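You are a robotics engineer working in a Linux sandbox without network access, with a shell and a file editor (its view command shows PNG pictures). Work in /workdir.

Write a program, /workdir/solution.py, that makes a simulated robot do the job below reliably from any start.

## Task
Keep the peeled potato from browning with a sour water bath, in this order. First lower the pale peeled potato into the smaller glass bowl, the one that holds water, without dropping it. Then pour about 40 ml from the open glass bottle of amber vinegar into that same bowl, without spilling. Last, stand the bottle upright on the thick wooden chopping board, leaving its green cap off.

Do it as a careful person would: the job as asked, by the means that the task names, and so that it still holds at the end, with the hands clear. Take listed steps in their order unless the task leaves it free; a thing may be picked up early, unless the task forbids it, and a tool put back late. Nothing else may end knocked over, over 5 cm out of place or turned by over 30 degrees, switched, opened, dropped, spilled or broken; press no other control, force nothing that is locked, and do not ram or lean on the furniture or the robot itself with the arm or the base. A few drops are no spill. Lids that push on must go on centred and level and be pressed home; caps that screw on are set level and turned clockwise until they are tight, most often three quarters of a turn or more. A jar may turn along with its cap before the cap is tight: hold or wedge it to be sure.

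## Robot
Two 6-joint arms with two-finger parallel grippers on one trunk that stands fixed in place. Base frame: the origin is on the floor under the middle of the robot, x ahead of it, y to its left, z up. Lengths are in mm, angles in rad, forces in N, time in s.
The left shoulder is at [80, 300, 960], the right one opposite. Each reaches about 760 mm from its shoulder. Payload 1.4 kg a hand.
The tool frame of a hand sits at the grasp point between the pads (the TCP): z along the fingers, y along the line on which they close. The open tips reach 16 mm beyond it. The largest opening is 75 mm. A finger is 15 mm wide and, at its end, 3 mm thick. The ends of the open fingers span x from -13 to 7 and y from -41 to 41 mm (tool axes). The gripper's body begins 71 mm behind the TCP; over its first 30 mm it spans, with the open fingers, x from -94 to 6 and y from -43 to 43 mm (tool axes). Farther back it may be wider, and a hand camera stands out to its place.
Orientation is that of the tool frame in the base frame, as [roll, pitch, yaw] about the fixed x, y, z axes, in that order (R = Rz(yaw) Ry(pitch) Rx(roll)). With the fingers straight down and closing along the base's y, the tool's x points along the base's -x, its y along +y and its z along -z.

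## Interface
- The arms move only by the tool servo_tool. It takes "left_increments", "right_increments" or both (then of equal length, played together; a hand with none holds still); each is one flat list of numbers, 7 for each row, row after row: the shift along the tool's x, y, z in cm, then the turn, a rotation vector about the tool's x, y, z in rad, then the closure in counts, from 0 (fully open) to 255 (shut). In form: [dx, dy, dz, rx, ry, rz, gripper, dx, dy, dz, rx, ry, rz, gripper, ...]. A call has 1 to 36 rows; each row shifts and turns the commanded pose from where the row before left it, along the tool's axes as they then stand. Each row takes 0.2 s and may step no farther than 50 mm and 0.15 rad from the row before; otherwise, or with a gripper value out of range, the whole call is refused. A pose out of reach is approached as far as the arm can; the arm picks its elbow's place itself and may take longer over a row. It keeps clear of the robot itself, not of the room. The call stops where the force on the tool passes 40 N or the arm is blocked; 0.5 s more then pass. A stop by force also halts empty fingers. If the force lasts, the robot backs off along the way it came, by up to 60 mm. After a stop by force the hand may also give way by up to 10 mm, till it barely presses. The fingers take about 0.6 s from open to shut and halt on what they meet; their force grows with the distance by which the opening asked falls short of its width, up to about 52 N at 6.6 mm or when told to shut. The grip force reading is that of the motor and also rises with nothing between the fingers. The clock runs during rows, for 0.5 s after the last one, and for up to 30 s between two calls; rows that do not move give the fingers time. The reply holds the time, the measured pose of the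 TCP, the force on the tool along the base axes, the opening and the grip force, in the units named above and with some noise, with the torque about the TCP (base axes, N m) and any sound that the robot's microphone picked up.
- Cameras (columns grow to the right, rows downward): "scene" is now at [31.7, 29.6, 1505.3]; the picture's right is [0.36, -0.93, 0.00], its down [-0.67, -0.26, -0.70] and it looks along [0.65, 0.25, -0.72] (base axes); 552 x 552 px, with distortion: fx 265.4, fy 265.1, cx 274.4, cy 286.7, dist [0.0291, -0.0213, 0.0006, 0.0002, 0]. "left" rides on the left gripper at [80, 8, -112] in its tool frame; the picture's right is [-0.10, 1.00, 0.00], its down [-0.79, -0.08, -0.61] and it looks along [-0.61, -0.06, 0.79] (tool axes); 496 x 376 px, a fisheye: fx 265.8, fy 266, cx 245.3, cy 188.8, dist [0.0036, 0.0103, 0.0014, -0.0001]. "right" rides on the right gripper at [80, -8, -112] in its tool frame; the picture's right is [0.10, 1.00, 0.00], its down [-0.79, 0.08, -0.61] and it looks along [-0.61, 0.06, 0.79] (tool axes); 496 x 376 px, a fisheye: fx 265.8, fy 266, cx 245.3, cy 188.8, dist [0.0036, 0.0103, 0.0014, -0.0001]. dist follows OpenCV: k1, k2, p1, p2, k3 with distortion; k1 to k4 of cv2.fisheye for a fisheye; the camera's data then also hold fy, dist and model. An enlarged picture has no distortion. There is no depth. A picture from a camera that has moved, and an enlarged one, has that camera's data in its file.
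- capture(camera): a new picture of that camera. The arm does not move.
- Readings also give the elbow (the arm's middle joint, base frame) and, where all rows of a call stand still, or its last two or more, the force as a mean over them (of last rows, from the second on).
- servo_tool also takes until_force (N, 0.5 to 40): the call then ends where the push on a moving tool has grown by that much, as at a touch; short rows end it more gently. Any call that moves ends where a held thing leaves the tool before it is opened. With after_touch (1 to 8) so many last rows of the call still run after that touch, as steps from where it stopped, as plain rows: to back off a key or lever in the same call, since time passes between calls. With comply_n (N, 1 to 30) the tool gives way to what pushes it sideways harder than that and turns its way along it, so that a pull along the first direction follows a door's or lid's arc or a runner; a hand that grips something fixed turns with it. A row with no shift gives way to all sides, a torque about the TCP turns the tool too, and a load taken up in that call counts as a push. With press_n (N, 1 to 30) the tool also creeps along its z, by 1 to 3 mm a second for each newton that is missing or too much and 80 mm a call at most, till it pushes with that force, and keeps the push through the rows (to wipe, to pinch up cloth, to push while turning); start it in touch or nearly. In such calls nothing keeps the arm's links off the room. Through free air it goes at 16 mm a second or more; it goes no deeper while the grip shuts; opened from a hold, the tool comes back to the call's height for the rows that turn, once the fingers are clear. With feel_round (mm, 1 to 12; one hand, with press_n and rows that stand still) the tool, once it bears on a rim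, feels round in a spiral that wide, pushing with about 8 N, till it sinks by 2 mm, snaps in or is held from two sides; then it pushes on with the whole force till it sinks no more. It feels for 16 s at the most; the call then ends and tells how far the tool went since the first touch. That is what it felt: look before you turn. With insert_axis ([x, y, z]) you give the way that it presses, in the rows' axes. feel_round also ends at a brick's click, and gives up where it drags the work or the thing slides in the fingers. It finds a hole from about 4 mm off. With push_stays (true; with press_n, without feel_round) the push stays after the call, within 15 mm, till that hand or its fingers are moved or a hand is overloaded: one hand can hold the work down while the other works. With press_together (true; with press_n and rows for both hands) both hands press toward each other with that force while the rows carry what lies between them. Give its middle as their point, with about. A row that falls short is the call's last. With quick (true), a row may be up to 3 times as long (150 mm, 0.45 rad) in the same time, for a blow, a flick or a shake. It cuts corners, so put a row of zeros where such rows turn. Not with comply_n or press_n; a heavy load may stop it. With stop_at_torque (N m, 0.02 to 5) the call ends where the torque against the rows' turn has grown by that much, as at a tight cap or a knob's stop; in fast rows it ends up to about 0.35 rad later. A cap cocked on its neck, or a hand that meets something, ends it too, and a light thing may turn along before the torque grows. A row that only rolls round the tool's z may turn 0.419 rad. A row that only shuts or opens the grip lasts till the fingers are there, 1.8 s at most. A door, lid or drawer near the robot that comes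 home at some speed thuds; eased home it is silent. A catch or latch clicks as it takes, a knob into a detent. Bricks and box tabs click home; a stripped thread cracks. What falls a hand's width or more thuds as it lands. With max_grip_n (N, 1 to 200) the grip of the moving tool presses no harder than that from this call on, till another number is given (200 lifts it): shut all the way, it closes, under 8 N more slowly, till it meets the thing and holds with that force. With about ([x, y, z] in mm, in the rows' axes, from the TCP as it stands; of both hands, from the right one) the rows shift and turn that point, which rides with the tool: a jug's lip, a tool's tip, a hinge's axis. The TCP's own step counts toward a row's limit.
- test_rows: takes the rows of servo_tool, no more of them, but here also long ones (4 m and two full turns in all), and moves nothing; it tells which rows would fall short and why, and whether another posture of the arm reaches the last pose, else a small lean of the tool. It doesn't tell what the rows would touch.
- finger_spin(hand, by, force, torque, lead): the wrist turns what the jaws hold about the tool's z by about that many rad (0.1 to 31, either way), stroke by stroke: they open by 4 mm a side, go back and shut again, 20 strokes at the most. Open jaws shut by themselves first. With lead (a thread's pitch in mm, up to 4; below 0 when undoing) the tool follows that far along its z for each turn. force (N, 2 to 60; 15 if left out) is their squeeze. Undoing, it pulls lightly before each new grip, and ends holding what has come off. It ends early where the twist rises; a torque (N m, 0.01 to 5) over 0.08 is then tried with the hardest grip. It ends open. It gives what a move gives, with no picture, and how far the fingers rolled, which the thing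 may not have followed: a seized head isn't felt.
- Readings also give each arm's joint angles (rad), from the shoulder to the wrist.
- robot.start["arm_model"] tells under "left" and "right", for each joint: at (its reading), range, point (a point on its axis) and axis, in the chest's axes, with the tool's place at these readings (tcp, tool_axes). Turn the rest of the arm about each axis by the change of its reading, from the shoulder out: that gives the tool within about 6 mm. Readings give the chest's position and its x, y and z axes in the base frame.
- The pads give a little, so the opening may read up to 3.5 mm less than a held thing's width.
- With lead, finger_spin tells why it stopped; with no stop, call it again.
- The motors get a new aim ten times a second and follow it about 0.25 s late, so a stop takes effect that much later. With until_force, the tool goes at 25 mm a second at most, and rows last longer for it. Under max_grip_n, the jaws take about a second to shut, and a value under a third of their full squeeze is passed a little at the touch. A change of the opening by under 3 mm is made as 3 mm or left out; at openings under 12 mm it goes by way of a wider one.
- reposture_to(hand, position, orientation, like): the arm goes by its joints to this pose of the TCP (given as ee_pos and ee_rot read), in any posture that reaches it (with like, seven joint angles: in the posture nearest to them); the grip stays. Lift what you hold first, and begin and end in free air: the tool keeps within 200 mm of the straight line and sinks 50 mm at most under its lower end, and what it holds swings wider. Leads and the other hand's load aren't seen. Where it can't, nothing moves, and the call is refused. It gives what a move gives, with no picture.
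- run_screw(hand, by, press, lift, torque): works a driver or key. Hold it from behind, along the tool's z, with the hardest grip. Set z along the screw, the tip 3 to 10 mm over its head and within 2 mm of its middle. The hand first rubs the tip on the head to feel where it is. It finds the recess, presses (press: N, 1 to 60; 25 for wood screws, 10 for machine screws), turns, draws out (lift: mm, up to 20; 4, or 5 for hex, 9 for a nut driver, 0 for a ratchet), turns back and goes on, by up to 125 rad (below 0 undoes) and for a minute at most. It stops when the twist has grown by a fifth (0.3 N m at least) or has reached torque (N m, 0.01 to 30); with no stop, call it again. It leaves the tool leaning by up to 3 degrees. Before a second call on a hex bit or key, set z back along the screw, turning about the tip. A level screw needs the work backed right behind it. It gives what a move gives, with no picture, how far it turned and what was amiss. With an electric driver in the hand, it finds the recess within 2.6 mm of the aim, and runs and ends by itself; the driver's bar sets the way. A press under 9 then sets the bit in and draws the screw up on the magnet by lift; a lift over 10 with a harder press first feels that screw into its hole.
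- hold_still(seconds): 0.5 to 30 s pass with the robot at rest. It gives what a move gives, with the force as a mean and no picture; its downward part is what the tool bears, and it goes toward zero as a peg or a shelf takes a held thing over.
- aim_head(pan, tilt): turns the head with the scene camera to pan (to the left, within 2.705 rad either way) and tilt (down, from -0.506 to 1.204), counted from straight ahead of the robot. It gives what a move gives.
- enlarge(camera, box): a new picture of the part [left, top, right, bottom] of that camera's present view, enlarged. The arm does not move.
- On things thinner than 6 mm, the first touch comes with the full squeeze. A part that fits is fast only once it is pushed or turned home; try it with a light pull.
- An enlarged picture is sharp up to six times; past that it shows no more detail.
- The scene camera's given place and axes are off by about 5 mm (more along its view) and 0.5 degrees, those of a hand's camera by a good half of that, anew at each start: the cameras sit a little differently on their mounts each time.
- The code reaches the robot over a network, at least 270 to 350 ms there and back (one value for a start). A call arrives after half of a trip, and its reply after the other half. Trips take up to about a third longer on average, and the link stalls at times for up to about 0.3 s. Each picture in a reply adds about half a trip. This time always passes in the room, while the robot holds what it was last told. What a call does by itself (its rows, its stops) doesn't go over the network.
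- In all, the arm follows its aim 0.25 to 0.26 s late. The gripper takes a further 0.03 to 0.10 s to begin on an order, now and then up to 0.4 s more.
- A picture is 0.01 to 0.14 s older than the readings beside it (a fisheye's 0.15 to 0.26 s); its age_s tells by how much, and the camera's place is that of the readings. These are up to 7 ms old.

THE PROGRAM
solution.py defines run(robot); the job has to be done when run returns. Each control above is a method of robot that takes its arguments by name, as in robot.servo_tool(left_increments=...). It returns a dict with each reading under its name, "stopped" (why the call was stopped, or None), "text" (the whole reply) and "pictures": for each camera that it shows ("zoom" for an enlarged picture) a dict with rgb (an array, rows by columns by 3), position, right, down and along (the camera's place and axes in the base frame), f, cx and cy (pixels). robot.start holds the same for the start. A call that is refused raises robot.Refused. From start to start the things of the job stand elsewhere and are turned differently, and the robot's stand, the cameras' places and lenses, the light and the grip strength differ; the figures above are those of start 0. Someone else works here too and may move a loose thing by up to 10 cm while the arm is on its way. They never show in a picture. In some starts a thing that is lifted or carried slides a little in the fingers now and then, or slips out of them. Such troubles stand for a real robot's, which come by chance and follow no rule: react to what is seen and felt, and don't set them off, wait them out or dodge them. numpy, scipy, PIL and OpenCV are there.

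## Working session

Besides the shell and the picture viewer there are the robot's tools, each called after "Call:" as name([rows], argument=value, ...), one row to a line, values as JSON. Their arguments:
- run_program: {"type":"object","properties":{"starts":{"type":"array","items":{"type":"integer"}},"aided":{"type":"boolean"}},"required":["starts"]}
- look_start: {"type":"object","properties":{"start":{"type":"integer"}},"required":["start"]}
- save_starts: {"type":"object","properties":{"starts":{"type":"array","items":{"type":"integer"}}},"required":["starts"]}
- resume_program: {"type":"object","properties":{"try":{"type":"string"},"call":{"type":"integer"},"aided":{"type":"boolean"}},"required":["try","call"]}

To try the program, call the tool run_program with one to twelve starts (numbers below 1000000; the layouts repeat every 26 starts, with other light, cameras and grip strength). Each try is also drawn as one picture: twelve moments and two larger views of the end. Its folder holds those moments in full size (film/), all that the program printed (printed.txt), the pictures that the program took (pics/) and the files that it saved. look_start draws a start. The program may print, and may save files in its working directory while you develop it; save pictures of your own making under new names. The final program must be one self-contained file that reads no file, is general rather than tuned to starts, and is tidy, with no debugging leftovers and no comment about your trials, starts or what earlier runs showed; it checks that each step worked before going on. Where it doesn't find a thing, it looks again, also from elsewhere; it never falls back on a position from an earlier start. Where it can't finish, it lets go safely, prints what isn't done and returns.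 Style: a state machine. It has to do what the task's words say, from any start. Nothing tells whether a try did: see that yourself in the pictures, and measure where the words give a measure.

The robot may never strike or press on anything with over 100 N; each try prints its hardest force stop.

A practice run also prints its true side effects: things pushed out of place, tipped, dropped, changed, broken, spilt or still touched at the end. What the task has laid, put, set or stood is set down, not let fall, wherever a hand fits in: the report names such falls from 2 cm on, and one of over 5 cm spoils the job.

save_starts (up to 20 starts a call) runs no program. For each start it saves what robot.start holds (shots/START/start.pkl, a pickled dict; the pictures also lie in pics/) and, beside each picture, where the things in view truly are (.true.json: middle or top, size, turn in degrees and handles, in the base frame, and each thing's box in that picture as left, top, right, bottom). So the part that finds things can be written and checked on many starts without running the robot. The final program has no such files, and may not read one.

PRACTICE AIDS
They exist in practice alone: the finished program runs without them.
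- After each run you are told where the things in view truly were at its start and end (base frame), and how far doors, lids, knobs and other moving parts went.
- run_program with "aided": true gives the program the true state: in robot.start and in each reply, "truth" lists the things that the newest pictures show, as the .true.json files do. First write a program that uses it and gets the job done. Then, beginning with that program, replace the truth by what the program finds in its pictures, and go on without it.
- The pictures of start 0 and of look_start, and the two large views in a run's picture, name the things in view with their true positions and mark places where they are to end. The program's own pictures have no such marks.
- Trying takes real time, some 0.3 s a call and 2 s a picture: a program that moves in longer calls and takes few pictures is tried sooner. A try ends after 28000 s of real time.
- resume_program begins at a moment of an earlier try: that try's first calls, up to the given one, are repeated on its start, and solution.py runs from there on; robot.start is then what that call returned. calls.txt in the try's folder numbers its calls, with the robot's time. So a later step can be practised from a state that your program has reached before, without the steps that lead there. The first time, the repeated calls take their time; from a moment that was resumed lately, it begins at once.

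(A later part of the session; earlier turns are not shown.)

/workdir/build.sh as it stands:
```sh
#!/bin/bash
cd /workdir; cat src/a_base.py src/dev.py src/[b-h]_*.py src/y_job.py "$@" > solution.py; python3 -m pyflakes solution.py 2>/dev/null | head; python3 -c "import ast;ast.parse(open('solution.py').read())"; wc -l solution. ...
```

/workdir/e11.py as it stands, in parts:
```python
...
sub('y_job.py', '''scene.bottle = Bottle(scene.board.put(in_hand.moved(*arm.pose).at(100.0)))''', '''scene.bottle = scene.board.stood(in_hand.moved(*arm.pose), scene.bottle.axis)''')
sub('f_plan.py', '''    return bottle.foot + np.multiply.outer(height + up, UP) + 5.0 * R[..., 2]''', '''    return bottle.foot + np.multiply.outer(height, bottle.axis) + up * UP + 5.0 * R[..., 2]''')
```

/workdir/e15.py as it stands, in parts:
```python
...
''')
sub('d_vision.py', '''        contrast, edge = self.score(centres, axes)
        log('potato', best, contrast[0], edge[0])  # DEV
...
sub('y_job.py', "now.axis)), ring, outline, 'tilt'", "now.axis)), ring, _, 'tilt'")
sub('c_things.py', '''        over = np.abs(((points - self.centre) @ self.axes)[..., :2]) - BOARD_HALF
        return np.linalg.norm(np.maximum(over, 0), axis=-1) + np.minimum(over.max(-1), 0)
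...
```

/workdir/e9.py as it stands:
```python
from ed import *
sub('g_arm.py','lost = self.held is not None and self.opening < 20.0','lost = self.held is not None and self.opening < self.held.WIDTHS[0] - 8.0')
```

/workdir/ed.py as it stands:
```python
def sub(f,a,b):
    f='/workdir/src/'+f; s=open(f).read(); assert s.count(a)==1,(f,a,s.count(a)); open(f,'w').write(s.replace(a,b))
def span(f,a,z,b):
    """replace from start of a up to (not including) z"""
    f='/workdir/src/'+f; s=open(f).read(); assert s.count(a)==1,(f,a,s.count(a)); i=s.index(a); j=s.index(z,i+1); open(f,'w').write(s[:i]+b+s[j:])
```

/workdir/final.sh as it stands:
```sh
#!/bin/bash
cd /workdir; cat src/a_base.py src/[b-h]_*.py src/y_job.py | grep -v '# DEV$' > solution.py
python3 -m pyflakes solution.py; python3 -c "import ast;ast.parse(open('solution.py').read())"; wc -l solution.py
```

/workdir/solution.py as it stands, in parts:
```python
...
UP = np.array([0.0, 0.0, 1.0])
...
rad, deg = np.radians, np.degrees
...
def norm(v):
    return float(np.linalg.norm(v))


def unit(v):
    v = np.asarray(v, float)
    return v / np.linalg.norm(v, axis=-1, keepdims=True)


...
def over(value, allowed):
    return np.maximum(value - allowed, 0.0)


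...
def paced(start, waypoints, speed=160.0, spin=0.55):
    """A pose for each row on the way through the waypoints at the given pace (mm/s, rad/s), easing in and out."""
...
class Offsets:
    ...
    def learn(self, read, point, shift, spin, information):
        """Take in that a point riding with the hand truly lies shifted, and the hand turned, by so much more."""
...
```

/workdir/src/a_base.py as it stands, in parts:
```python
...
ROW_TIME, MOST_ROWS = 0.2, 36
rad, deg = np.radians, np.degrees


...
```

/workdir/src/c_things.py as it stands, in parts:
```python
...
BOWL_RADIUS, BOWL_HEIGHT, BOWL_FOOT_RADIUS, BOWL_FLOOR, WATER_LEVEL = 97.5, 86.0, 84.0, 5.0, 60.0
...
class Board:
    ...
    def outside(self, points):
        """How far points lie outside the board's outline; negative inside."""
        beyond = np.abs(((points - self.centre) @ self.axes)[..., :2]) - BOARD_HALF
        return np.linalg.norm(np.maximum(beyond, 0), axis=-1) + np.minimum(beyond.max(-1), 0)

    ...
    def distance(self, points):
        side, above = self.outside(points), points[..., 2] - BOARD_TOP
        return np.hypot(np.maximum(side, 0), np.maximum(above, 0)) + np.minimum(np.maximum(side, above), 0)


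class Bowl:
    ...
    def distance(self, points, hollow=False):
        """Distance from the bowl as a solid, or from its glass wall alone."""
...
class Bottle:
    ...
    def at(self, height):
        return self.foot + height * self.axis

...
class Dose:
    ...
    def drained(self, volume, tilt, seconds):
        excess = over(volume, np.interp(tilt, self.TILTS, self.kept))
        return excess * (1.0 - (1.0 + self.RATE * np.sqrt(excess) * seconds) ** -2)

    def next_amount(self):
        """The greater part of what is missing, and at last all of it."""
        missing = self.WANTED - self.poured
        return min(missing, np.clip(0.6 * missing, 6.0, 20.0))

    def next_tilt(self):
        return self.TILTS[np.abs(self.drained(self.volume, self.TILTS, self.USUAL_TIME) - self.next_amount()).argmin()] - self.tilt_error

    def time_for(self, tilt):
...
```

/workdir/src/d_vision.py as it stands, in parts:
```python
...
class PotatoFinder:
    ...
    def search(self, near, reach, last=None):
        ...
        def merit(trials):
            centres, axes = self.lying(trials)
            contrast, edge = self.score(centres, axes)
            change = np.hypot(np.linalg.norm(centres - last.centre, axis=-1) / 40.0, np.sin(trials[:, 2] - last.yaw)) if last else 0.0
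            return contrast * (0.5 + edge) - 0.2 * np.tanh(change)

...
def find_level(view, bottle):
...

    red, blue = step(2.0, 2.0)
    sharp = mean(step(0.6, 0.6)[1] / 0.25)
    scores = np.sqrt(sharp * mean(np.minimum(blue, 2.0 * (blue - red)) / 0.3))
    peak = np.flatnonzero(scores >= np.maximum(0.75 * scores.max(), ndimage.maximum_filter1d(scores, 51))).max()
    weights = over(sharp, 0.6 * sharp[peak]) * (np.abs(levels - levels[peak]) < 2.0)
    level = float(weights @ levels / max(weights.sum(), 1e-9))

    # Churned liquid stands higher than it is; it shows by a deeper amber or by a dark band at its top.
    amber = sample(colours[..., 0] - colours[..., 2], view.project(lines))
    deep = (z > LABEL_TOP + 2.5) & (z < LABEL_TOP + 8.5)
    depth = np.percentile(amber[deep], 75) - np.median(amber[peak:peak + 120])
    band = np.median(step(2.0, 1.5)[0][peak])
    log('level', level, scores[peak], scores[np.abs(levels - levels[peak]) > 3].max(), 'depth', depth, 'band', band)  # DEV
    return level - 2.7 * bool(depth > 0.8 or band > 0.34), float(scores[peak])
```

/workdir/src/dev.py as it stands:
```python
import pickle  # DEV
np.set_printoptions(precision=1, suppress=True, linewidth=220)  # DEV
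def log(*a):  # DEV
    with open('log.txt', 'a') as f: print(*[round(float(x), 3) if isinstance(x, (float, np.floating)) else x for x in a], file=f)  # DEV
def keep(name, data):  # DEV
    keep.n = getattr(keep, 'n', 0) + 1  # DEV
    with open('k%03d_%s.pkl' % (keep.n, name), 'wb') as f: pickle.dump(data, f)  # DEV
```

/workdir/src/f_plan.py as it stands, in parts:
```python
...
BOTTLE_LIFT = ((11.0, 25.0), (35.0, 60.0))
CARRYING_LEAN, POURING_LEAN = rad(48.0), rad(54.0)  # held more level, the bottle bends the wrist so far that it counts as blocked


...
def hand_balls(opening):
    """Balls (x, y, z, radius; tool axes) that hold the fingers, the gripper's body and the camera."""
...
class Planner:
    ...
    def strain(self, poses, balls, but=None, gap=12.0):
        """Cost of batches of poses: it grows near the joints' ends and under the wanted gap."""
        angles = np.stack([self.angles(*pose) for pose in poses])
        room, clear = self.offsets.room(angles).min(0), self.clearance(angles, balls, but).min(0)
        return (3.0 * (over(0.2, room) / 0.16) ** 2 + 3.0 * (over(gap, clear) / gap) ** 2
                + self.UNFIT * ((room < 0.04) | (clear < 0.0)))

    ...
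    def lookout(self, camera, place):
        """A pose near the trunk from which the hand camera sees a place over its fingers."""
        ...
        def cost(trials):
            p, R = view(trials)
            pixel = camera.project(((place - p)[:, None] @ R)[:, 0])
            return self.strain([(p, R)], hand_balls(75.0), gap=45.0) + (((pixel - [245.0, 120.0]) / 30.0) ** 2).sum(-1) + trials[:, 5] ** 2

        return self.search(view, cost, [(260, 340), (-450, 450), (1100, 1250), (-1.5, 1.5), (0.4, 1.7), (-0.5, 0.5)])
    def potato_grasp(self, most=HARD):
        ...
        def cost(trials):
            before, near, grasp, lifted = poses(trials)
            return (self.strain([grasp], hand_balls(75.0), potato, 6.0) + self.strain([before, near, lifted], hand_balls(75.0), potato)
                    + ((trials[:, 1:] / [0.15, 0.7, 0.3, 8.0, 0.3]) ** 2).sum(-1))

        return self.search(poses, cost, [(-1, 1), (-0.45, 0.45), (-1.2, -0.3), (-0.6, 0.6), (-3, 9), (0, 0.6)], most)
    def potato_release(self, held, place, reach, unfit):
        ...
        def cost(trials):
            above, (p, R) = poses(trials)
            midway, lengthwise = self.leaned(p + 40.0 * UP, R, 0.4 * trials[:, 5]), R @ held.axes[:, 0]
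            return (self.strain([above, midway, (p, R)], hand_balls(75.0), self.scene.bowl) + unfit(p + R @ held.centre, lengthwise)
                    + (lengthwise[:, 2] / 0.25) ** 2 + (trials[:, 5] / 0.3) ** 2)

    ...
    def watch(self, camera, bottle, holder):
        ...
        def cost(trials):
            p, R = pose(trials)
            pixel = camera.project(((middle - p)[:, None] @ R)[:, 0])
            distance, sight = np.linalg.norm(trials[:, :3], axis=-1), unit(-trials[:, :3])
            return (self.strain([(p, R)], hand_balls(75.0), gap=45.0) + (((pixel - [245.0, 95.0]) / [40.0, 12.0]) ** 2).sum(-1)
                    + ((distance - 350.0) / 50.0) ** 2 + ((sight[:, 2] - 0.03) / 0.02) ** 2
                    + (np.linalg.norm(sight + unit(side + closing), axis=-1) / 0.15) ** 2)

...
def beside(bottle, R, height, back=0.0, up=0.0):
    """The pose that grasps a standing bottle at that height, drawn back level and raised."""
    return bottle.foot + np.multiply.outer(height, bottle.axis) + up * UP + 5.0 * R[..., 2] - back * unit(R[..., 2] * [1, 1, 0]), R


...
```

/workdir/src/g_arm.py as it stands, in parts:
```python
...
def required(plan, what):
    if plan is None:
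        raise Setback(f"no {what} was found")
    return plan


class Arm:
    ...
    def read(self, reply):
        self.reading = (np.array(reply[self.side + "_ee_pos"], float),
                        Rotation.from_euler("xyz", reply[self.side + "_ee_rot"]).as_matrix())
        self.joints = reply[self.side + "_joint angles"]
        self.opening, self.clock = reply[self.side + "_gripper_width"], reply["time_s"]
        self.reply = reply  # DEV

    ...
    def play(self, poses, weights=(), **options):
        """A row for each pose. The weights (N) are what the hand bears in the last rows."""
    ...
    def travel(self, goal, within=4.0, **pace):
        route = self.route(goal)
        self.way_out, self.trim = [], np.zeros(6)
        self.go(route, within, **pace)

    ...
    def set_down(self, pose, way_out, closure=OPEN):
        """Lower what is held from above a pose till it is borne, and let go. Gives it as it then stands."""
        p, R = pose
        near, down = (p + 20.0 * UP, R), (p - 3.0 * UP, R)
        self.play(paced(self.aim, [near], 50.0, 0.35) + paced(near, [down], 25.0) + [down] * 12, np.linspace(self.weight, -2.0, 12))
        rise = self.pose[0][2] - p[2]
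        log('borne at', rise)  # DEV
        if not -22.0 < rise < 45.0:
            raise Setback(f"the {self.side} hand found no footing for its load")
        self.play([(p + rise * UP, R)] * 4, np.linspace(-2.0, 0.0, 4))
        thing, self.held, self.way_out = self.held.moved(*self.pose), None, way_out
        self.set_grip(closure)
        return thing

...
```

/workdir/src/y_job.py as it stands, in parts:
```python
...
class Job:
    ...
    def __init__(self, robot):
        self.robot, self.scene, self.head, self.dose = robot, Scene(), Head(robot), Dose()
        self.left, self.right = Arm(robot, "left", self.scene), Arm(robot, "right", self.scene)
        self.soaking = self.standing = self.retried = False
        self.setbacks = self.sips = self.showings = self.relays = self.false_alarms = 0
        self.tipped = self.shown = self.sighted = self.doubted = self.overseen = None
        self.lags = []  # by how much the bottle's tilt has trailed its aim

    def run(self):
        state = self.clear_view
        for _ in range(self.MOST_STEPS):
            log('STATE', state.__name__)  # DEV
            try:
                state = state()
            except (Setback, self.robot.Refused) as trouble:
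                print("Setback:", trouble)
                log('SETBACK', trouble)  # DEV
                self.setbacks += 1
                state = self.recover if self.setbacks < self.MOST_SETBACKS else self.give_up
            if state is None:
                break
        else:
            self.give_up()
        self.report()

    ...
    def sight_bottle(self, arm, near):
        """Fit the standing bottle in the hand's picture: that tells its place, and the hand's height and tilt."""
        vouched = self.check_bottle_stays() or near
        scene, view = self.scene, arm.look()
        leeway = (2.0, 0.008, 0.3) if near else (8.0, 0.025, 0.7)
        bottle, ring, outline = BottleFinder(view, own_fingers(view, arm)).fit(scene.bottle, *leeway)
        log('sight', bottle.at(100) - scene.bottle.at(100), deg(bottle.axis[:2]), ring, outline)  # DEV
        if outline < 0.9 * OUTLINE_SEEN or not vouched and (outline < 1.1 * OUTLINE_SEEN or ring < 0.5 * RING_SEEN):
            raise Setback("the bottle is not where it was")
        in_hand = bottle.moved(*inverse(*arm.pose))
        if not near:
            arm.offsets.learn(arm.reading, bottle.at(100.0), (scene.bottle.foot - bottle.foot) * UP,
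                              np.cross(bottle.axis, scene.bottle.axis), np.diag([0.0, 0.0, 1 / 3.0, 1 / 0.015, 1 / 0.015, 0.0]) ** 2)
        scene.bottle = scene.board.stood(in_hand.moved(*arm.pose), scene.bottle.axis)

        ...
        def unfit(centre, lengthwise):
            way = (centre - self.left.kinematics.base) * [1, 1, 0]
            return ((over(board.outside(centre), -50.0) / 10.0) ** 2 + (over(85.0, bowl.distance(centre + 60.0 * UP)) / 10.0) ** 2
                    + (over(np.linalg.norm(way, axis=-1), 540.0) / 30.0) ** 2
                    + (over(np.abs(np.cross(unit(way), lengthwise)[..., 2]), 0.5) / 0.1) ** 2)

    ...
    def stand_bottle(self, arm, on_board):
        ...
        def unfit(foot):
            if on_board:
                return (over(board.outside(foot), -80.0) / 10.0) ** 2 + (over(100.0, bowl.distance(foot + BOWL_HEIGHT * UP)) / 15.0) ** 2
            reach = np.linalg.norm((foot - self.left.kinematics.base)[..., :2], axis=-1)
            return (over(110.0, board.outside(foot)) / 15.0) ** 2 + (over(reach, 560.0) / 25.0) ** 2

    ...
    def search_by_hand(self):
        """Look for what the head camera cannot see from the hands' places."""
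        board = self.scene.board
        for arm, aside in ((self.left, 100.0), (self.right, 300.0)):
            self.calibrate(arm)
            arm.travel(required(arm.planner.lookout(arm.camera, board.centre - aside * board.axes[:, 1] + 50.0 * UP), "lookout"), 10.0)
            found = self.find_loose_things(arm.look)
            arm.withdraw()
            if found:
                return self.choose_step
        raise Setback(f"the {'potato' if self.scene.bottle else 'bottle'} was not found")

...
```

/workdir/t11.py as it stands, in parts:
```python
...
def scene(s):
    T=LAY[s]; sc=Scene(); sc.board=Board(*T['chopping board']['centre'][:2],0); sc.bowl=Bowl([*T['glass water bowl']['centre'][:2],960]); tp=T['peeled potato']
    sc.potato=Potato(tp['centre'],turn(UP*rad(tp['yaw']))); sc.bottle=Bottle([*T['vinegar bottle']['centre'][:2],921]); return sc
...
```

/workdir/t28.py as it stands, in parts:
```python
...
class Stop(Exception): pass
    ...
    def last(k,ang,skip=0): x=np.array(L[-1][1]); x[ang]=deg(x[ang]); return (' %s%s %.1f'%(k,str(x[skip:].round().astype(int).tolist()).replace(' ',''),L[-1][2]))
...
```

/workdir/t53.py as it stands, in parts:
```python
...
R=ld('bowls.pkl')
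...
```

```bash
cd /workdir && cat > e16.py <<'E'
from ed import *
sub('c_things.py', '''        return self.TILTS[np.abs(self.drained(self.volume, self.TILTS, self.USUAL_TIME) - self.next_amount()).argmin()] - self.tilt_error
''', '''        amounts = self.drained(self.volume, self.TILTS, self.USUAL_TIME)
        return self.TILTS[np.abs(amounts - self.next_amount()).argmin()] - self.tilt_error
''')
sub('d_vision.py', '''            change = np.hypot(np.linalg.norm(centres - last.centre, axis=-1) / 40.0, np.sin(trials[:, 2] - last.yaw)) if last else 0.0
''', '''            change = 0.0
            if last:
                change = np.hypot(np.linalg.norm(centres - last.centre, axis=-1) / 40.0, np.sin(trials[:, 2] - last.yaw))
''')
sub('f_plan.py', '''            return self.strain([(p, R)], hand_balls(75.0), gap=45.0) + (((pixel - [245.0, 120.0]) / 30.0) ** 2).sum(-1) + trials[:, 5] ** 2
''', '''            return (self.strain([(p, R)], hand_balls(75.0), gap=45.0)
                    + (((pixel - [245.0, 120.0]) / 30.0) ** 2).sum(-1) + trials[:, 5] ** 2)
''')
sub('f_plan.py', '''potato, 6.0) + self.strain([before, near, lifted], hand_balls(75.0), potato)
''', '''potato, 6.0)
                    + self.strain([before, near, lifted], hand_balls(75.0), potato)
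''')
sub('f_plan.py', '''self.scene.bowl) + unfit(p + R @ held.centre, lengthwise)
                    + (lengthwise''', '''self.scene.bowl)
                    + unfit(p + R @ held.centre, lengthwise) + (lengthwise''')
sub('f_plan.py', '''    return bottle.foot + np.multiply.outer(height, bottle.axis) + up * UP + 5.0 * R[..., 2] - back * unit(R[..., 2] * [1, 1, 0]), R
''', '''    on_axis = bottle.foot + np.multiply.outer(height, bottle.axis)
    return on_axis + up * UP + 5.0 * R[..., 2] - back * unit(R[..., 2] * [1, 1, 0]), R
''')
sub('f_plan.py', '''CARRYING_LEAN, POURING_LEAN = rad(48.0), rad(54.0)  # held more level, the bottle bends the wrist so far that it counts as blocked
''', '''CARRYING_LEAN, POURING_LEAN = rad(48.0), rad(54.0)  # dipped fingers ease the bottle's load on the soft wrist
''')
sub('g_arm.py', '''        self.play(paced(self.aim, [near], 50.0, 0.35) + paced(near, [down], 25.0) + [down] * 12, np.linspace(self.weight, -2.0, 12))
''', '''        lowering = paced(self.aim, [near], 50.0, 0.35) + paced(near, [down], 25.0)
        self.play(lowering + [down] * 12, np.linspace(self.weight, -2.0, 12))
''')
sub('y_job.py', '''            arm.offsets.learn(arm.reading, bottle.at(100.0), (scene.bottle.foot - bottle.foot) * UP,
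                              np.cross(bottle.axis, scene.bottle.axis), np.diag([0.0, 0.0, 1 / 3.0, 1 / 0.015, 1 / 0.015, 0.0]) ** 2)
''', '''            shift, spin = (scene.bottle.foot - bottle.foot) * UP, np.cross(bottle.axis, scene.bottle.axis)
            information = np.diag([0.0, 0.0, 1 / 3.0, 1 / 0.015, 1 / 0.015, 0.0]) ** 2
            arm.offsets.learn(arm.reading, bottle.at(100.0), shift, spin, information)
''')
sub('y_job.py', '''                return (over(board.outside(foot), -80.0) / 10.0) ** 2 + (over(100.0, bowl.distance(foot + BOWL_HEIGHT * UP)) / 15.0) ** 2
''', '''                gap = bowl.distance(foot + BOWL_HEIGHT * UP)
                return (over(board.outside(foot), -80.0) / 10.0) ** 2 + (over(100.0, gap) / 15.0) ** 2
''')
sub('y_job.py', '''            arm.travel(required(arm.planner.lookout(arm.camera, board.centre - aside * board.axes[:, 1] + 50.0 * UP), "lookout"), 10.0)
''', '''            place = board.centre - aside * board.axes[:, 1] + 50.0 * UP
            arm.travel(required(arm.planner.lookout(arm.camera, place), "lookout"), 10.0)
''')
sub('d_vision.py', '''    # Churned liquid stands higher than it is; it shows''', '''    # Churned liquid reads too high; it shows''')
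sub('y_job.py', '''            except (Setback, self.robot.Refused) as trouble:
                print("Setback:", trouble)''', '''            except self.troubles as trouble:
                print("Setback:", trouble)''')
sub('y_job.py', '''            except (Setback, self.robot.Refused) as trouble:
                print("The hands''', '''            except self.troubles as trouble:
                print("The hands''')
sub('y_job.py', '''        self.soaking = self.standing = self.retried = False
''', '''        self.troubles = (Setback, robot.Refused, np.linalg.LinAlgError, cv2.error)
        self.soaking = self.standing = self.retried = False
''')
E
python3 e16.py; sed -i 's/python3 -m pyflakes solution.py; //' final.sh; ./final.sh; python3 - <<'E'
import symtable,builtins,importlib.util
s=open('/workdir/solution.py').read()
spec=importlib.util.spec_from_file_location('s','/workdir/solution.py'); m=importlib.util.module_from_spec(spec); spec.loader.exec_module(m)
used=set()
def walk(t):
    for y in t.get_symbols():
        if y.is_global() and y.is_referenced():
            used.add(y.get_name())
            if not hasattr(m,y.get_name()) and not hasattr(builtins,y.get_name()): print('undefined',y.get_name(),t.get_name())
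    for c in t.get_children(): walk(c)
walk(symtable.symtable(s,'s','exec'))
print('unused globals',[n for n in vars(m) if n not in used and not n.startswith('__')], 'longest line', max(map(len,s.split('\n'))))
import random; random.seed(5)
lay=list(range(26)); random.shuffle(lay); print([26*random.randrange(100,38000)+l for l in lay])
E
rm -rf __pycache__; cp solution.py old/final_1.py; cp -r src old/src_v6
```

```text
1847 solution.py
unused globals ['deg', 'run'] longest line 130
[666174, 274544, 125168, 239056, 760561, 218491, 227941, 5638, 11666, 359500, 369752, 285197, 286277, 495549, 537051, 341489, 921389, 351527, 312144, 338052, 655580, 511726, 39349, 618043, 709574, 285395]
```

```bash
cd /workdir && python3 - <<'E'
from ed import *
sub('a_base.py','rad, deg = np.radians, np.degrees\n','rad = np.radians\n')
open('src/dev.py','a').write('deg = np.degrees  # DEV\n')
E
./final.sh; grep -nw deg solution.py; cp solution.py old/final_1.py; md5sum solution.py
```

```text
1847 solution.py
fbab4c7f09171f6381b7db83c86ac388  solution.py
```

Call:
run_program(starts=[666174,274544,125168,239056,760561,218491,227941,5638,11666,359500,369752,285197])

```text
start 666174: the program ran to its end; ended at 284 s after 131 calls; force stops 0; side effects: none; picture: runs/043_start666174/film.png
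truly, at the start (base frame, mm): peeled potato middle [572.0, 62.0, 983.0], turned 0.0 degrees; glass water bowl middle [590.0, 218.0, 1003.0], turned 90.0 degrees; vinegar bottle middle [526.0, -140.0, 1038.0], turned -116.0 degrees; chopping board middle [590.0, 228.0, 940.0], turned 90.0 degrees; woven placemat middle [609.0, -203.0, 921.0], its own corners [[849.0, -398.0, 921.0], [849.0, -7.0, 921.0], [369.0, -8.0, 921.0], [372.0, -395.0, 921.0]], 100% lying open; lid middle [650.0, -180.0, 929.0], turned 90.0 degrees; potato middle [575.0, 607.0, 997.0], turned 33.0 degrees; potato middle [602.0, 555.0, 1008.0], turned -175.0 degrees; potato middle [577.0, 670.0, 976.0], turned 84.0 degrees; saucepan lid middle [492.0, -652.0, 1035.0], turned -70.0 degrees; saucepan middle [520.0, -730.0, 969.0], turned -70.0 degrees; woven placemat middle [609.0, 664.0, 921.0], its own corners [[849.0, 469.0, 921.0], [849.0, 859.0, 921.0], [369.0, 859.0, 921.0], [369.0, 469.0, 921.0]], 100% lying open; large glass bowl middle [642.0, 634.0, 979.0], turned 90.0 degrees
truly, at the end (base frame, mm): glass water bowl middle [590.0, 218.0, 1003.0], turned 90.0 degrees; vinegar bottle middle [450.0, 368.0, 1076.0], turned -71.0 degrees; chopping board middle [591.0, 228.0, 940.0], turned 90.0 degrees; saucepan lid middle [492.0, -652.0, 1035.0], turned -70.0 degrees; saucepan middle [520.0, -730.0, 969.0], turned -70.0 degrees; potato middle [575.0, 607.0, 997.0], turned 33.0 degrees; potato middle [602.0, 555.0, 1008.0], turned -175.0 degrees; potato middle [577.0, 670.0, 976.0], turned 84.0 degrees; woven placemat middle [609.0, 664.0, 921.0], its own corners [[849.0, 469.0, 921.0], [849.0, 859.0, 921.0], [369.0, 859.0, 921.0], [369.0, 469.0, 921.0]], 100% lying open; large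 glass bowl middle [642.0, 634.0, 979.0], turned 90.0 degrees; potato middle [675.0, 566.0, 992.0], turned 46.0 degrees; potato middle [653.0, 656.0, 1003.0], turned -178.0 degrees; potato middle [622.0, 723.0, 1022.0], turned -175.0 degrees
Done (39 ml poured).

start 274544: the program ran to its end; ended at 364 s after 158 calls; force stops 0; side effects: none; picture: runs/043_start274544/film.png
truly, at the start (base frame, mm): peeled potato middle [536.0, 49.0, 983.0], turned 88.0 degrees; glass water bowl middle [590.0, 218.0, 1003.0], turned 90.0 degrees; vinegar bottle middle [710.0, -104.0, 1038.0], turned 86.0 degrees; chopping board middle [590.0, 228.0, 940.0], turned 90.0 degrees; woven placemat middle [609.0, -202.0, 921.0], its own corners [[849.0, -398.0, 921.0], [849.0, -8.0, 921.0], [369.0, -9.0, 921.0], [372.0, -394.0, 921.0]], 100% lying open; lid middle [649.0, -180.0, 929.0], turned 90.0 degrees; potato middle [575.0, 607.0, 997.0], turned 33.0 degrees; potato middle [602.0, 555.0, 1008.0], turned -175.0 degrees; potato middle [577.0, 670.0, 976.0], turned 84.0 degrees; saucepan lid middle [492.0, -652.0, 1035.0], turned -70.0 degrees; saucepan middle [520.0, -730.0, 969.0], turned -70.0 degrees; woven placemat middle [609.0, 664.0, 921.0], its own corners [[849.0, 469.0, 921.0], [849.0, 859.0, 921.0], [369.0, 859.0, 921.0], [369.0, 469.0, 921.0]], 100% lying open; large glass bowl middle [642.0, 634.0, 979.0], turned 90.0 degrees
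truly, at the end (base frame, mm): glass water bowl middle [590.0, 218.0, 1003.0], turned 90.0 degrees; vinegar bottle middle [450.0, 363.0, 1076.0], turned 154.0 degrees; chopping board middle [590.0, 228.0, 940.0], turned 90.0 degrees; saucepan lid middle [492.0, -652.0, 1035.0], turned -70.0 degrees; saucepan middle [520.0, -730.0, 969.0], turned -70.0 degrees; potato middle [575.0, 607.0, 997.0], turned 33.0 degrees; potato middle [602.0, 555.0, 1008.0], turned -175.0 degrees; potato middle [577.0, 670.0, 976.0], turned 84.0 degrees; woven placemat middle [609.0, 664.0, 921.0], its own corners [[849.0, 469.0, 921.0], [849.0, 859.0, 921.0], [369.0, 859.0, 921.0], [369.0, 469.0, 921.0]], 100% lying open; large glass bowl middle [642.0, 634.0, 979.0], turned 90.0 degrees; potato middle [675.0, 566.0, 992.0], turned 46.0 degrees; potato middle [653.0, 656.0, 1003.0], turned -178.0 degrees; potato middle [622.0, 723.0, 1022.0], turned -175.0 degrees; potato middle [648.0, 706.0, 976.0], turned -172.0 degrees
Done (43 ml poured).

start 125168: the program ran to its end; ended at 340 s after 154 calls; force stops 0; side effects: none; picture: runs/043_start125168/film.png
truly, at the start (base frame, mm): peeled potato middle [528.0, 54.0, 983.0], turned 22.0 degrees; glass water bowl middle [590.0, 218.0, 1003.0], turned 90.0 degrees; vinegar bottle middle [734.0, -92.0, 1038.0], turned 39.0 degrees; chopping board middle [590.0, 228.0, 940.0], turned 90.0 degrees; woven placemat middle [610.0, -202.0, 921.0], its own corners [[848.0, -398.0, 921.0], [849.0, -8.0, 921.0], [370.0, -9.0, 921.0], [371.0, -390.0, 921.0]], 100% lying open; lid middle [649.0, -180.0, 929.0], turned 90.0 degrees; potato middle [575.0, 607.0, 997.0], turned 33.0 degrees; potato middle [602.0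, 555.0, 1008.0], turned -175.0 degrees; potato middle [577.0, 670.0, 976.0], turned 84.0 degrees; saucepan lid middle [492.0, -652.0, 1035.0], turned -70.0 degrees; saucepan middle [520.0, -730.0, 969.0], turned -70.0 degrees; woven placemat middle [609.0, 664.0, 921.0], its own corners [[849.0, 469.0, 921.0], [849.0, 859.0, 921.0], [369.0, 859.0, 921.0], [369.0, 469.0, 921.0]], 100% lying open; large glass bowl middle [642.0, 634.0, 979.0], turned 90.0 degrees
truly, at the end (base frame, mm): glass water bowl middle [590.0, 218.0, 1003.0], turned 90.0 degrees; vinegar bottle middle [453.0, 360.0, 1076.0], turned 102.0 degrees; chopping board middle [590.0, 228.0, 940.0], turned 90.0 degrees; saucepan lid middle [492.0, -652.0, 1035.0], turned -70.0 degrees; saucepan middle [520.0, -730.0, 969.0], turned -70.0 degrees; potato middle [575.0, 607.0, 997.0], turned 33.0 degrees; potato middle [602.0, 555.0, 1008.0], turned -175.0 degrees; potato middle [577.0, 670.0, 976.0], turned 84.0 degrees; woven placemat middle [609.0, 664.0, 921.0], its own corners [[849.0, 469.0, 921.0], [849.0, 859.0, 921.0], [369.0, 859.0, 921.0], [369.0, 469.0, 921.0]], 100% lying open; large glass bowl middle [642.0, 634.0, 979.0], turned 90.0 degrees; potato middle [675.0, 566.0, 992.0], turned 46.0 degrees; potato middle [653.0, 656.0, 1003.0], turned -178.0 degrees; potato middle [622.0, 723.0, 1022.0], turned -175.0 degrees; potato middle [648.0, 706.0, 976.0], turned -172.0 degrees
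Done (41 ml poured).

start 239056: the program ran to its end; ended at 297 s after 137 calls; force stops 0; side effects: none; picture: runs/043_start239056/film.png
truly, at the start (base frame, mm): peeled potato middle [551.0, 99.0, 983.0], turned 86.0 degrees; glass water bowl middle [590.0, 268.0, 1003.0], turned 90.0 degrees; vinegar bottle middle [572.0, -170.0, 1038.0], turned 71.0 degrees; chopping board middle [590.0, 278.0, 940.0], turned 90.0 degrees; woven placemat middle [609.0, -152.0, 921.0], its own corners [[849.0, -348.0, 921.0], [849.0, 42.0, 921.0], [369.0, 42.0, 921.0], [376.0, -342.0, 921.0]], 100% lying open; saucepan lid middle [492.0, -602.0, 1035.0], turned -70.0 degrees; saucepan middle [520.0, -680.0, 969.0], turned -70.0 degrees; lid middle [650.0, -130.0, 929.0], turned 90.0 degrees; potato middle [602.0, 605.0, 1008.0], turned -175.0 degrees; potato middle [575.0, 657.0, 997.0], turned 33.0 degrees; potato middle [577.0, 720.0, 976.0], turned 84.0 degrees
truly, at the end (base frame, mm): glass water bowl middle [590.0, 268.0, 1003.0], turned 90.0 degrees; vinegar bottle middle [458.0, 414.0, 1076.0], turned 130.0 degrees; chopping board middle [590.0, 278.0, 940.0], turned 90.0 degrees; saucepan lid middle [492.0, -602.0, 1035.0], turned -70.0 degrees; saucepan middle [520.0, -680.0, 969.0], turned -70.0 degrees; potato middle [602.0, 605.0, 1008.0], turned -175.0 degrees; potato middle [575.0, 657.0, 997.0], turned 33.0 degrees; potato middle [577.0, 720.0, 976.0], turned 84.0 degrees; large glass bowl middle [642.0, 684.0, 979.0], turned 90.0 degrees; potato middle [675.0, 616.0, 992.0], turned 46.0 degrees; woven placemat middle [609.0, 714.0, 921.0], its own corners [[849.0, 519.0, 921.0], [849.0, 909.0, 921.0], [369.0, 909.0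, 921.0], [369.0, 519.0, 921.0]], 100% lying open; potato middle [653.0, 706.0, 1003.0], turned -178.0 degrees
Done (37 ml poured).

start 760561: the program ran to its end; ended at 293 s after 132 calls; force stops 0; side effects: none; picture: runs/043_start760561/film.png
truly, at the start (base frame, mm): peeled potato middle [544.0, 43.0, 983.0], turned -4.0 degrees; glass water bowl middle [590.0, 218.0, 1003.0], turned 90.0 degrees; vinegar bottle middle [728.0, -56.0, 1038.0], turned 121.0 degrees; chopping board middle [590.0, 228.0, 940.0], turned 90.0 degrees; woven placemat middle [609.0, -202.0, 921.0], its own corners [[849.0, -398.0, 921.0], [849.0, -8.0, 921.0], [369.0, -9.0, 921.0], [373.0, -394.0, 921.0]], 100% lying open; lid middle [649.0, -180.0, 929.0], turned 90.0 degrees; potato middle [575.0, 607.0, 997.0], turned 33.0 degrees; potato middle [602.0, 555.0, 1008.0], turned -175.0 degrees; potato middle [577.0, 670.0, 976.0], turned 84.0 degrees; saucepan lid middle [492.0, -652.0, 1035.0], turned -70.0 degrees; saucepan middle [520.0, -730.0, 969.0], turned -70.0 degrees; woven placemat middle [609.0, 664.0, 921.0], its own corners [[849.0, 469.0, 921.0], [849.0, 859.0, 921.0], [369.0, 859.0, 921.0], [369.0, 469.0, 921.0]], 100% lying open; large glass bowl middle [642.0, 634.0, 979.0], turned 90.0 degrees; potato middle [675.0, 566.0, 992.0], turned 46.0 degrees
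truly, at the end (base frame, mm): glass water bowl middle [590.0, 218.0, 1003.0], turned 90.0 degrees; vinegar bottle middle [466.0, 361.0, 1076.0], turned 176.0 degrees; chopping board middle [590.0, 228.0, 940.0], turned 90.0 degrees; saucepan lid middle [492.0, -652.0, 1035.0], turned -70.0 degrees; saucepan middle [520.0, -730.0, 969.0], turned -70.0 degrees; potato middle [575.0, 607.0, 997.0], turned 33.0 degrees; potato middle [602.0, 555.0, 1008.0], turned -175.0 degrees; potato middle [577.0, 670.0, 976.0], turned 84.0 degrees; woven placemat middle [609.0, 664.0, 921.0], its own corners [[849.0, 469.0, 921.0], [849.0, 859.0, 921.0], [369.0, 859.0, 921.0], [369.0, 469.0, 921.0]], 100% lying open; large glass bowl middle [642.0, 634.0, 979.0], turned 90.0 degrees; potato middle [675.0, 566.0, 992.0], turned 46.0 degrees; potato middle [653.0, 656.0, 1003.0], turned -178.0 degrees; potato middle [622.0, 723.0, 1022.0], turned -175.0 degrees; potato middle [648.0, 706.0, 976.0], turned -172.0 degrees
Done (39 ml poured).

start 218491: the program ran to its end; ended at 259 s after 116 calls; force stops 0; side effects: none; picture: runs/043_start218491/film.png
truly, at the start (base frame, mm): peeled potato middle [414.0, 120.0, 983.0], turned -73.0 degrees; glass water bowl middle [590.0, 218.0, 1003.0], turned 90.0 degrees; vinegar bottle middle [575.0, -124.0, 1038.0], turned -33.0 degrees; chopping board middle [590.0, 228.0, 940.0], turned 90.0 degrees; woven placemat middle [609.0, -202.0, 921.0], its own corners [[849.0, -397.0, 921.0], [849.0, -7.0, 921.0], [369.0, -9.0, 921.0], [372.0, -394.0, 921.0]], 100% lying open; lid middle [649.0, -180.0, 929.0], turned 90.0 degrees; potato middle [575.0, 607.0, 997.0], turned 33.0 degrees; potato middle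 [602.0, 555.0, 1008.0], turned -175.0 degrees; potato middle [577.0, 670.0, 976.0], turned 84.0 degrees; saucepan lid middle [492.0, -652.0, 1035.0], turned -70.0 degrees; saucepan middle [520.0, -730.0, 969.0], turned -70.0 degrees; woven placemat middle [609.0, 664.0, 921.0], its own corners [[849.0, 469.0, 921.0], [849.0, 859.0, 921.0], [369.0, 859.0, 921.0], [369.0, 469.0, 921.0]], 100% lying open; large glass bowl middle [642.0, 634.0, 979.0], turned 90.0 degrees
truly, at the end (base frame, mm): glass water bowl middle [590.0, 218.0, 1003.0], turned 90.0 degrees; vinegar bottle middle [457.0, 360.0, 1076.0], turned 0.0 degrees; chopping board middle [590.0, 228.0, 940.0], turned 90.0 degrees; saucepan lid middle [492.0, -652.0, 1035.0], turned -70.0 degrees; saucepan middle [520.0, -730.0, 969.0], turned -70.0 degrees; potato middle [575.0, 607.0, 997.0], turned 33.0 degrees; potato middle [602.0, 555.0, 1008.0], turned -175.0 degrees; potato middle [577.0, 670.0, 976.0], turned 84.0 degrees; woven placemat middle [609.0, 664.0, 921.0], its own corners [[849.0, 469.0, 921.0], [849.0, 859.0, 921.0], [369.0, 859.0, 921.0], [369.0, 469.0, 921.0]], 100% lying open; large glass bowl middle [642.0, 634.0, 979.0], turned 90.0 degrees; potato middle [675.0, 566.0, 992.0], turned 46.0 degrees; potato middle [653.0, 656.0, 1003.0], turned -178.0 degrees; potato middle [622.0, 723.0, 1022.0], turned -175.0 degrees
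Done (43 ml poured).

start 227941: the program ran to its end; ended at 281 s after 134 calls; force stops 0; side effects: none; picture: runs/043_start227941/film.png
truly, at the start (base frame, mm): peeled potato middle [535.0, 100.0, 983.0], turned 18.0 degrees; glass water bowl middle [540.0, 268.0, 1003.0], turned 90.0 degrees; vinegar bottle middle [418.0, -44.0, 1038.0], turned 162.0 degrees; chopping board middle [540.0, 278.0, 940.0], turned 90.0 degrees; saucepan lid middle [442.0, -602.0, 1035.0], turned -70.0 degrees; saucepan middle [470.0, -680.0, 969.0], turned -70.0 degrees; potato middle [552.0, 605.0, 1008.0], turned -175.0 degrees; potato middle [525.0, 657.0, 997.0], turned 33.0 degrees
truly, at the end (base frame, mm): glass water bowl middle [540.0, 268.0, 1003.0], turned 90.0 degrees; vinegar bottle middle [392.0, 408.0, 1076.0], turned -153.0 degrees; chopping board middle [540.0, 278.0, 940.0], turned 90.0 degrees; saucepan lid middle [442.0, -602.0, 1035.0], turned -70.0 degrees; saucepan middle [470.0, -680.0, 969.0], turned -70.0 degrees; potato middle [552.0, 605.0, 1008.0], turned -175.0 degrees; potato middle [525.0, 657.0, 997.0], turned 33.0 degrees; potato middle [527.0, 720.0, 976.0], turned 84.0 degrees; potato middle [625.0, 616.0, 992.0], turned 46.0 degrees; large glass bowl middle [592.0, 684.0, 979.0], turned 90.0 degrees; woven placemat middle [559.0, 714.0, 921.0], its own corners [[799.0, 519.0, 921.0], [799.0, 909.0, 921.0], [319.0, 909.0, 921.0], [319.0, 519.0, 921.0]], 100% lying open; potato middle [603.0, 706.0, 1003.0], turned -178.0 degrees; potato middle [572.0, 773.0, 1022.0], turned -175.0 degrees; potato middle [598.0, 756.0, 976.0], turned -172.0 degrees; potato middle [639.0, 689.0, 954.0], turned 95.0 degrees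; woven placemat middle [559.0, -152.0, 921.0], its own corners [[799.0, -347.0, 921.0], [799.0, 42.0, 921.0], [319.0, 42.0, 921.0], [319.0, -347.0, 921.0]], 100% lying open
Done (40 ml poured).

start 5638: the program ran to its end; ended at 247 s after 109 calls; force stops 0; side effects: none; picture: runs/043_start5638/film.png
truly, at the start (base frame, mm): peeled potato middle [505.0, 47.0, 983.0], turned 135.0 degrees; glass water bowl middle [540.0, 218.0, 1003.0], turned 90.0 degrees; vinegar bottle middle [507.0, -122.0, 1038.0], turned 106.0 degrees; chopping board middle [540.0, 228.0, 940.0], turned 90.0 degrees; saucepan lid middle [442.0, -652.0, 1035.0], turned -70.0 degrees; saucepan middle [470.0, -730.0, 969.0], turned -70.0 degrees; potato middle [552.0, 555.0, 1008.0], turned -175.0 degrees; potato middle [525.0, 607.0, 997.0], turned 33.0 degrees; potato middle [625.0, 566.0, 992.0], turned 46.0 degrees; woven placemat middle [559.0, -203.0, 921.0], its own corners [[799.0, -397.0, 921.0], [799.0, -8.0, 921.0], [319.0, -8.0, 921.0], [319.0, -397.0, 921.0]], 100% lying open; potato middle [527.0, 670.0, 976.0], turned 84.0 degrees; large glass bowl middle [592.0, 634.0, 979.0], turned 90.0 degrees
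truly, at the end (base frame, mm): glass water bowl middle [540.0, 218.0, 1003.0], turned 90.0 degrees; vinegar bottle middle [393.0, 363.0, 1076.0], turned 143.0 degrees; chopping board middle [540.0, 228.0, 940.0], turned 90.0 degrees; saucepan lid middle [442.0, -652.0, 1035.0], turned -70.0 degrees; saucepan middle [470.0, -730.0, 969.0], turned -70.0 degrees; potato middle [525.0, 607.0, 997.0], turned 33.0 degrees; potato middle [552.0, 555.0, 1008.0], turned -175.0 degrees; potato middle [527.0, 670.0, 976.0], turned 84.0 degrees; large glass bowl middle [592.0, 634.0, 979.0], turned 90.0 degrees; woven placemat middle [559.0, 664.0, 921.0], its own corners [[799.0, 469.0, 921.0], [799.0, 859.0, 921.0], [319.0, 859.0, 921.0], [319.0, 469.0, 921.0]], 100% lying open; potato middle [625.0, 566.0, 992.0], turned 46.0 degrees; potato middle [603.0, 656.0, 1003.0], turned -178.0 degrees; potato middle [572.0, 723.0, 1022.0], turned -175.0 degrees; potato middle [598.0, 706.0, 976.0], turned -172.0 degrees; woven placemat middle [559.0, -203.0, 921.0], its own corners [[799.0, -397.0, 921.0], [799.0, -8.0, 921.0], [319.0, -8.0, 921.0], [319.0, -397.0, 921.0]], 100% lying open; potato middle [639.0, 639.0, 954.0], turned 95.0 degrees
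Done (38 ml poured).

start 11666: the program ran to its end; ended at 238 s after 107 calls; force stops 0; side effects: none; picture: runs/043_start11666/film.png
truly, at the start (base frame, mm): peeled potato middle [528.0, 104.0, 983.0], turned -24.0 degrees; glass water bowl middle [540.0, 268.0, 1003.0], turned 90.0 degrees; vinegar bottle middle [552.0, 4.0, 1038.0], turned 102.0 degrees; chopping board middle [540.0, 278.0, 940.0], turned 90.0 degrees; saucepan lid middle [442.0, -602.0, 1035.0], turned -70.0 degrees; saucepan middle [470.0, -680.0, 969.0], turned -70.0 degrees; potato middle [552.0, 605.0, 1008.0], turned -175.0 degrees; potato middle [525.0, 657.0, 997.0], turned 33.0 degrees
truly, at the end (base frame, mm): glass water bowl middle [540.0, 268.0, 1003.0], turned 90.0 degrees; vinegar bottle middle [392.0, 409.0, 1076.0], turned 127.0 degrees; chopping board middle [540.0, 278.0, 940.0], turned 90.0 degrees; saucepan lid middle [442.0, -602.0, 1035.0], turned -70.0 degrees; saucepan middle [470.0, -680.0, 969.0], turned -70.0 degrees; potato middle [552.0, 605.0, 1008.0], turned -175.0 degrees; potato middle [525.0, 657.0, 997.0], turned 33.0 degrees; potato middle [527.0, 720.0, 976.0], turned 84.0 degrees; potato middle [625.0, 616.0, 992.0], turned 46.0 degrees; large glass bowl middle [592.0, 684.0, 979.0], turned 90.0 degrees; woven placemat middle [559.0, 714.0, 921.0], its own corners [[799.0, 519.0, 921.0], [799.0, 909.0, 921.0], [319.0, 909.0, 921.0], [319.0, 519.0, 921.0]], 100% lying open; potato middle [603.0, 706.0, 1003.0], turned -178.0 degrees; potato middle [572.0, 773.0, 1022.0], turned -175.0 degrees; potato middle [598.0, 756.0, 976.0], turned -172.0 degrees; potato middle [639.0, 689.0, 954.0], turned 95.0 degrees
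Done (39 ml poured).

start 359500: the program ran to its end; ended at 270 s after 126 calls; force stops 0; side effects: none; picture: runs/043_start359500/film.png
truly, at the start (base frame, mm): peeled potato middle [428.0, 116.0, 983.0], turned -163.0 degrees; glass water bowl middle [590.0, 268.0, 1003.0], turned 90.0 degrees; vinegar bottle middle [480.0, -65.0, 1038.0], turned 10.0 degrees; chopping board middle [590.0, 278.0, 940.0], turned 90.0 degrees; woven placemat middle [609.0, -152.0, 921.0], its own corners [[848.0, -348.0, 921.0], [849.0, 42.0, 921.0], [369.0, 41.0, 921.0], [373.0, -335.0, 921.0]], 100% lying open; saucepan lid middle [492.0, -602.0, 1035.0], turned -70.0 degrees; saucepan middle [520.0, -680.0, 969.0], turned -70.0 degrees; lid middle [649.0, -130.0, 929.0], turned 90.0 degrees; potato middle [602.0, 605.0, 1008.0], turned -175.0 degrees; potato middle [575.0, 657.0, 997.0], turned 33.0 degrees; potato middle [577.0, 720.0, 976.0], turned 84.0 degrees
truly, at the end (base frame, mm): glass water bowl middle [590.0, 268.0, 1003.0], turned 90.0 degrees; vinegar bottle middle [449.0, 414.0, 1076.0], turned 60.0 degrees; chopping board middle [590.0, 278.0, 940.0], turned 90.0 degrees; saucepan lid middle [492.0, -602.0, 1035.0], turned -70.0 degrees; saucepan middle [520.0, -680.0, 969.0], turned -70.0 degrees; potato middle [602.0, 605.0, 1008.0], turned -175.0 degrees; potato middle [575.0, 657.0, 997.0], turned 33.0 degrees; potato middle [577.0, 720.0, 976.0], turned 84.0 degrees; large glass bowl middle [642.0, 684.0, 979.0], turned 90.0 degrees; woven placemat middle [609.0, 714.0, 921.0], its own corners [[849.0, 519.0, 921.0], [849.0, 909.0, 921.0], [369.0, 909.0, 921.0], [369.0, 519.0, 921.0]], 100% lying open; potato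 middle [675.0, 616.0, 992.0], turned 46.0 degrees
Done (37 ml poured).

start 369752: the program ran to its end; ended at 263 s after 116 calls; force stops 0; side effects: none; picture: runs/043_start369752/film.png
truly, at the start (base frame, mm): peeled potato middle [557.0, 69.0, 983.0], turned 6.0 degrees; glass water bowl middle [590.0, 218.0, 1003.0], turned 90.0 degrees; vinegar bottle middle [485.0, -93.0, 1038.0], turned 29.0 degrees; chopping board middle [590.0, 228.0, 940.0], turned 90.0 degrees; woven placemat middle [609.0, -202.0, 921.0], its own corners [[849.0, -398.0, 921.0], [849.0, -8.0, 921.0], [369.0, -9.0, 921.0], [372.0, -394.0, 921.0]], 100% lying open; lid middle [649.0, -180.0, 929.0], turned 90.0 degrees; potato middle [575.0, 607.0, 997.0], turned 33.0 degrees; potato middle [602.0, 555.0, 1008.0], turned -175.0 degrees; potato middle [577.0, 670.0, 976.0], turned 84.0 degrees; saucepan lid middle [492.0, -652.0, 1035.0], turned -70.0 degrees; saucepan middle [520.0, -730.0, 969.0], turned -70.0 degrees; woven placemat middle [609.0, 664.0, 921.0], its own corners [[849.0, 469.0, 921.0], [849.0, 859.0, 921.0], [369.0, 859.0, 921.0], [369.0, 469.0, 921.0]], 100% lying open; large glass bowl middle [642.0, 634.0, 979.0], turned 90.0 degrees
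truly, at the end (base frame, mm): glass water bowl middle [590.0, 218.0, 1003.0], turned 90.0 degrees; vinegar bottle middle [448.0, 365.0, 1076.0], turned 63.0 degrees; chopping board middle [591.0, 228.0, 940.0], turned 90.0 degrees; saucepan lid middle [492.0, -652.0, 1035.0], turned -70.0 degrees; saucepan middle [520.0, -730.0, 969.0], turned -70.0 degrees; potato middle [575.0, 607.0, 997.0], turned 33.0 degrees; potato middle [602.0, 555.0, 1008.0], turned -175.0 degrees; potato middle [577.0, 670.0, 976.0], turned 84.0 degrees; woven placemat middle [609.0, 664.0, 921.0], its own corners [[849.0, 469.0, 921.0], [849.0, 859.0, 921.0], [369.0, 859.0, 921.0], [369.0, 469.0, 921.0]], 100% lying open; large glass bowl middle [642.0, 634.0, 979.0], turned 90.0 degrees; potato middle [675.0, 566.0, 992.0], turned 46.0 degrees; potato middle [653.0, 656.0, 1003.0], turned -178.0 degrees; potato middle [622.0, 723.0, 1022.0], turned -175.0 degrees; potato middle [648.0, 706.0, 976.0], turned -172.0 degrees
Done (40 ml poured).

start 285197: the program ran to its end; ended at 340 s after 151 calls; force stops 0; side effects: none; picture: runs/043_start285197/film.png
truly, at the start (base frame, mm): peeled potato middle [523.0, 99.0, 983.0], turned -89.0 degrees; glass water bowl middle [540.0, 268.0, 1003.0], turned 90.0 degrees; vinegar bottle middle [676.0, -74.0, 1038.0], turned 145.0 degrees; chopping board middle [540.0, 278.0, 940.0], turned 90.0 degrees; saucepan lid middle [442.0, -602.0, 1035.0], turned -70.0 degrees; saucepan middle [470.0, -680.0, 969.0], turned -70.0 degrees; potato middle [552.0, 605.0, 1008.0], turned -175.0 degrees; potato middle [525.0, 657.0, 997.0], turned 33.0 degrees; potato middle [625.0, 616.0, 992.0], turned 46.0 degrees
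truly, at the end (base frame, mm): glass water bowl middle [540.0, 268.0, 1003.0], turned 90.0 degrees; vinegar bottle middle [388.0, 407.0, 1076.0], turned -128.0 degrees; chopping board middle [540.0, 278.0, 940.0], turned 90.0 degrees; saucepan lid middle [442.0, -602.0, 1035.0], turned -70.0 degrees; saucepan middle [470.0, -680.0, 969.0], turned -70.0 degrees; potato middle [552.0, 605.0, 1008.0], turned -175.0 degrees; potato middle [525.0, 657.0, 997.0], turned 33.0 degrees; potato middle [527.0, 720.0, 976.0], turned 84.0 degrees; potato middle [625.0, 616.0, 992.0], turned 46.0 degrees; large glass bowl middle [592.0, 684.0, 979.0], turned 90.0 degrees; woven placemat middle [559.0, 714.0, 921.0], its own corners [[799.0, 519.0, 921.0], [799.0, 909.0, 921.0], [319.0, 909.0, 921.0], [319.0, 519.0, 921.0]], 100% lying open; potato middle [603.0, 706.0, 1003.0], turned -178.0 degrees; potato middle [572.0, 773.0, 1022.0], turned -175.0 degrees; potato middle [598.0, 756.0, 976.0], turned -172.0 degrees; potato middle [639.0, 689.0, 954.0], turned 95.0 degrees
Done (37 ml poured).
```

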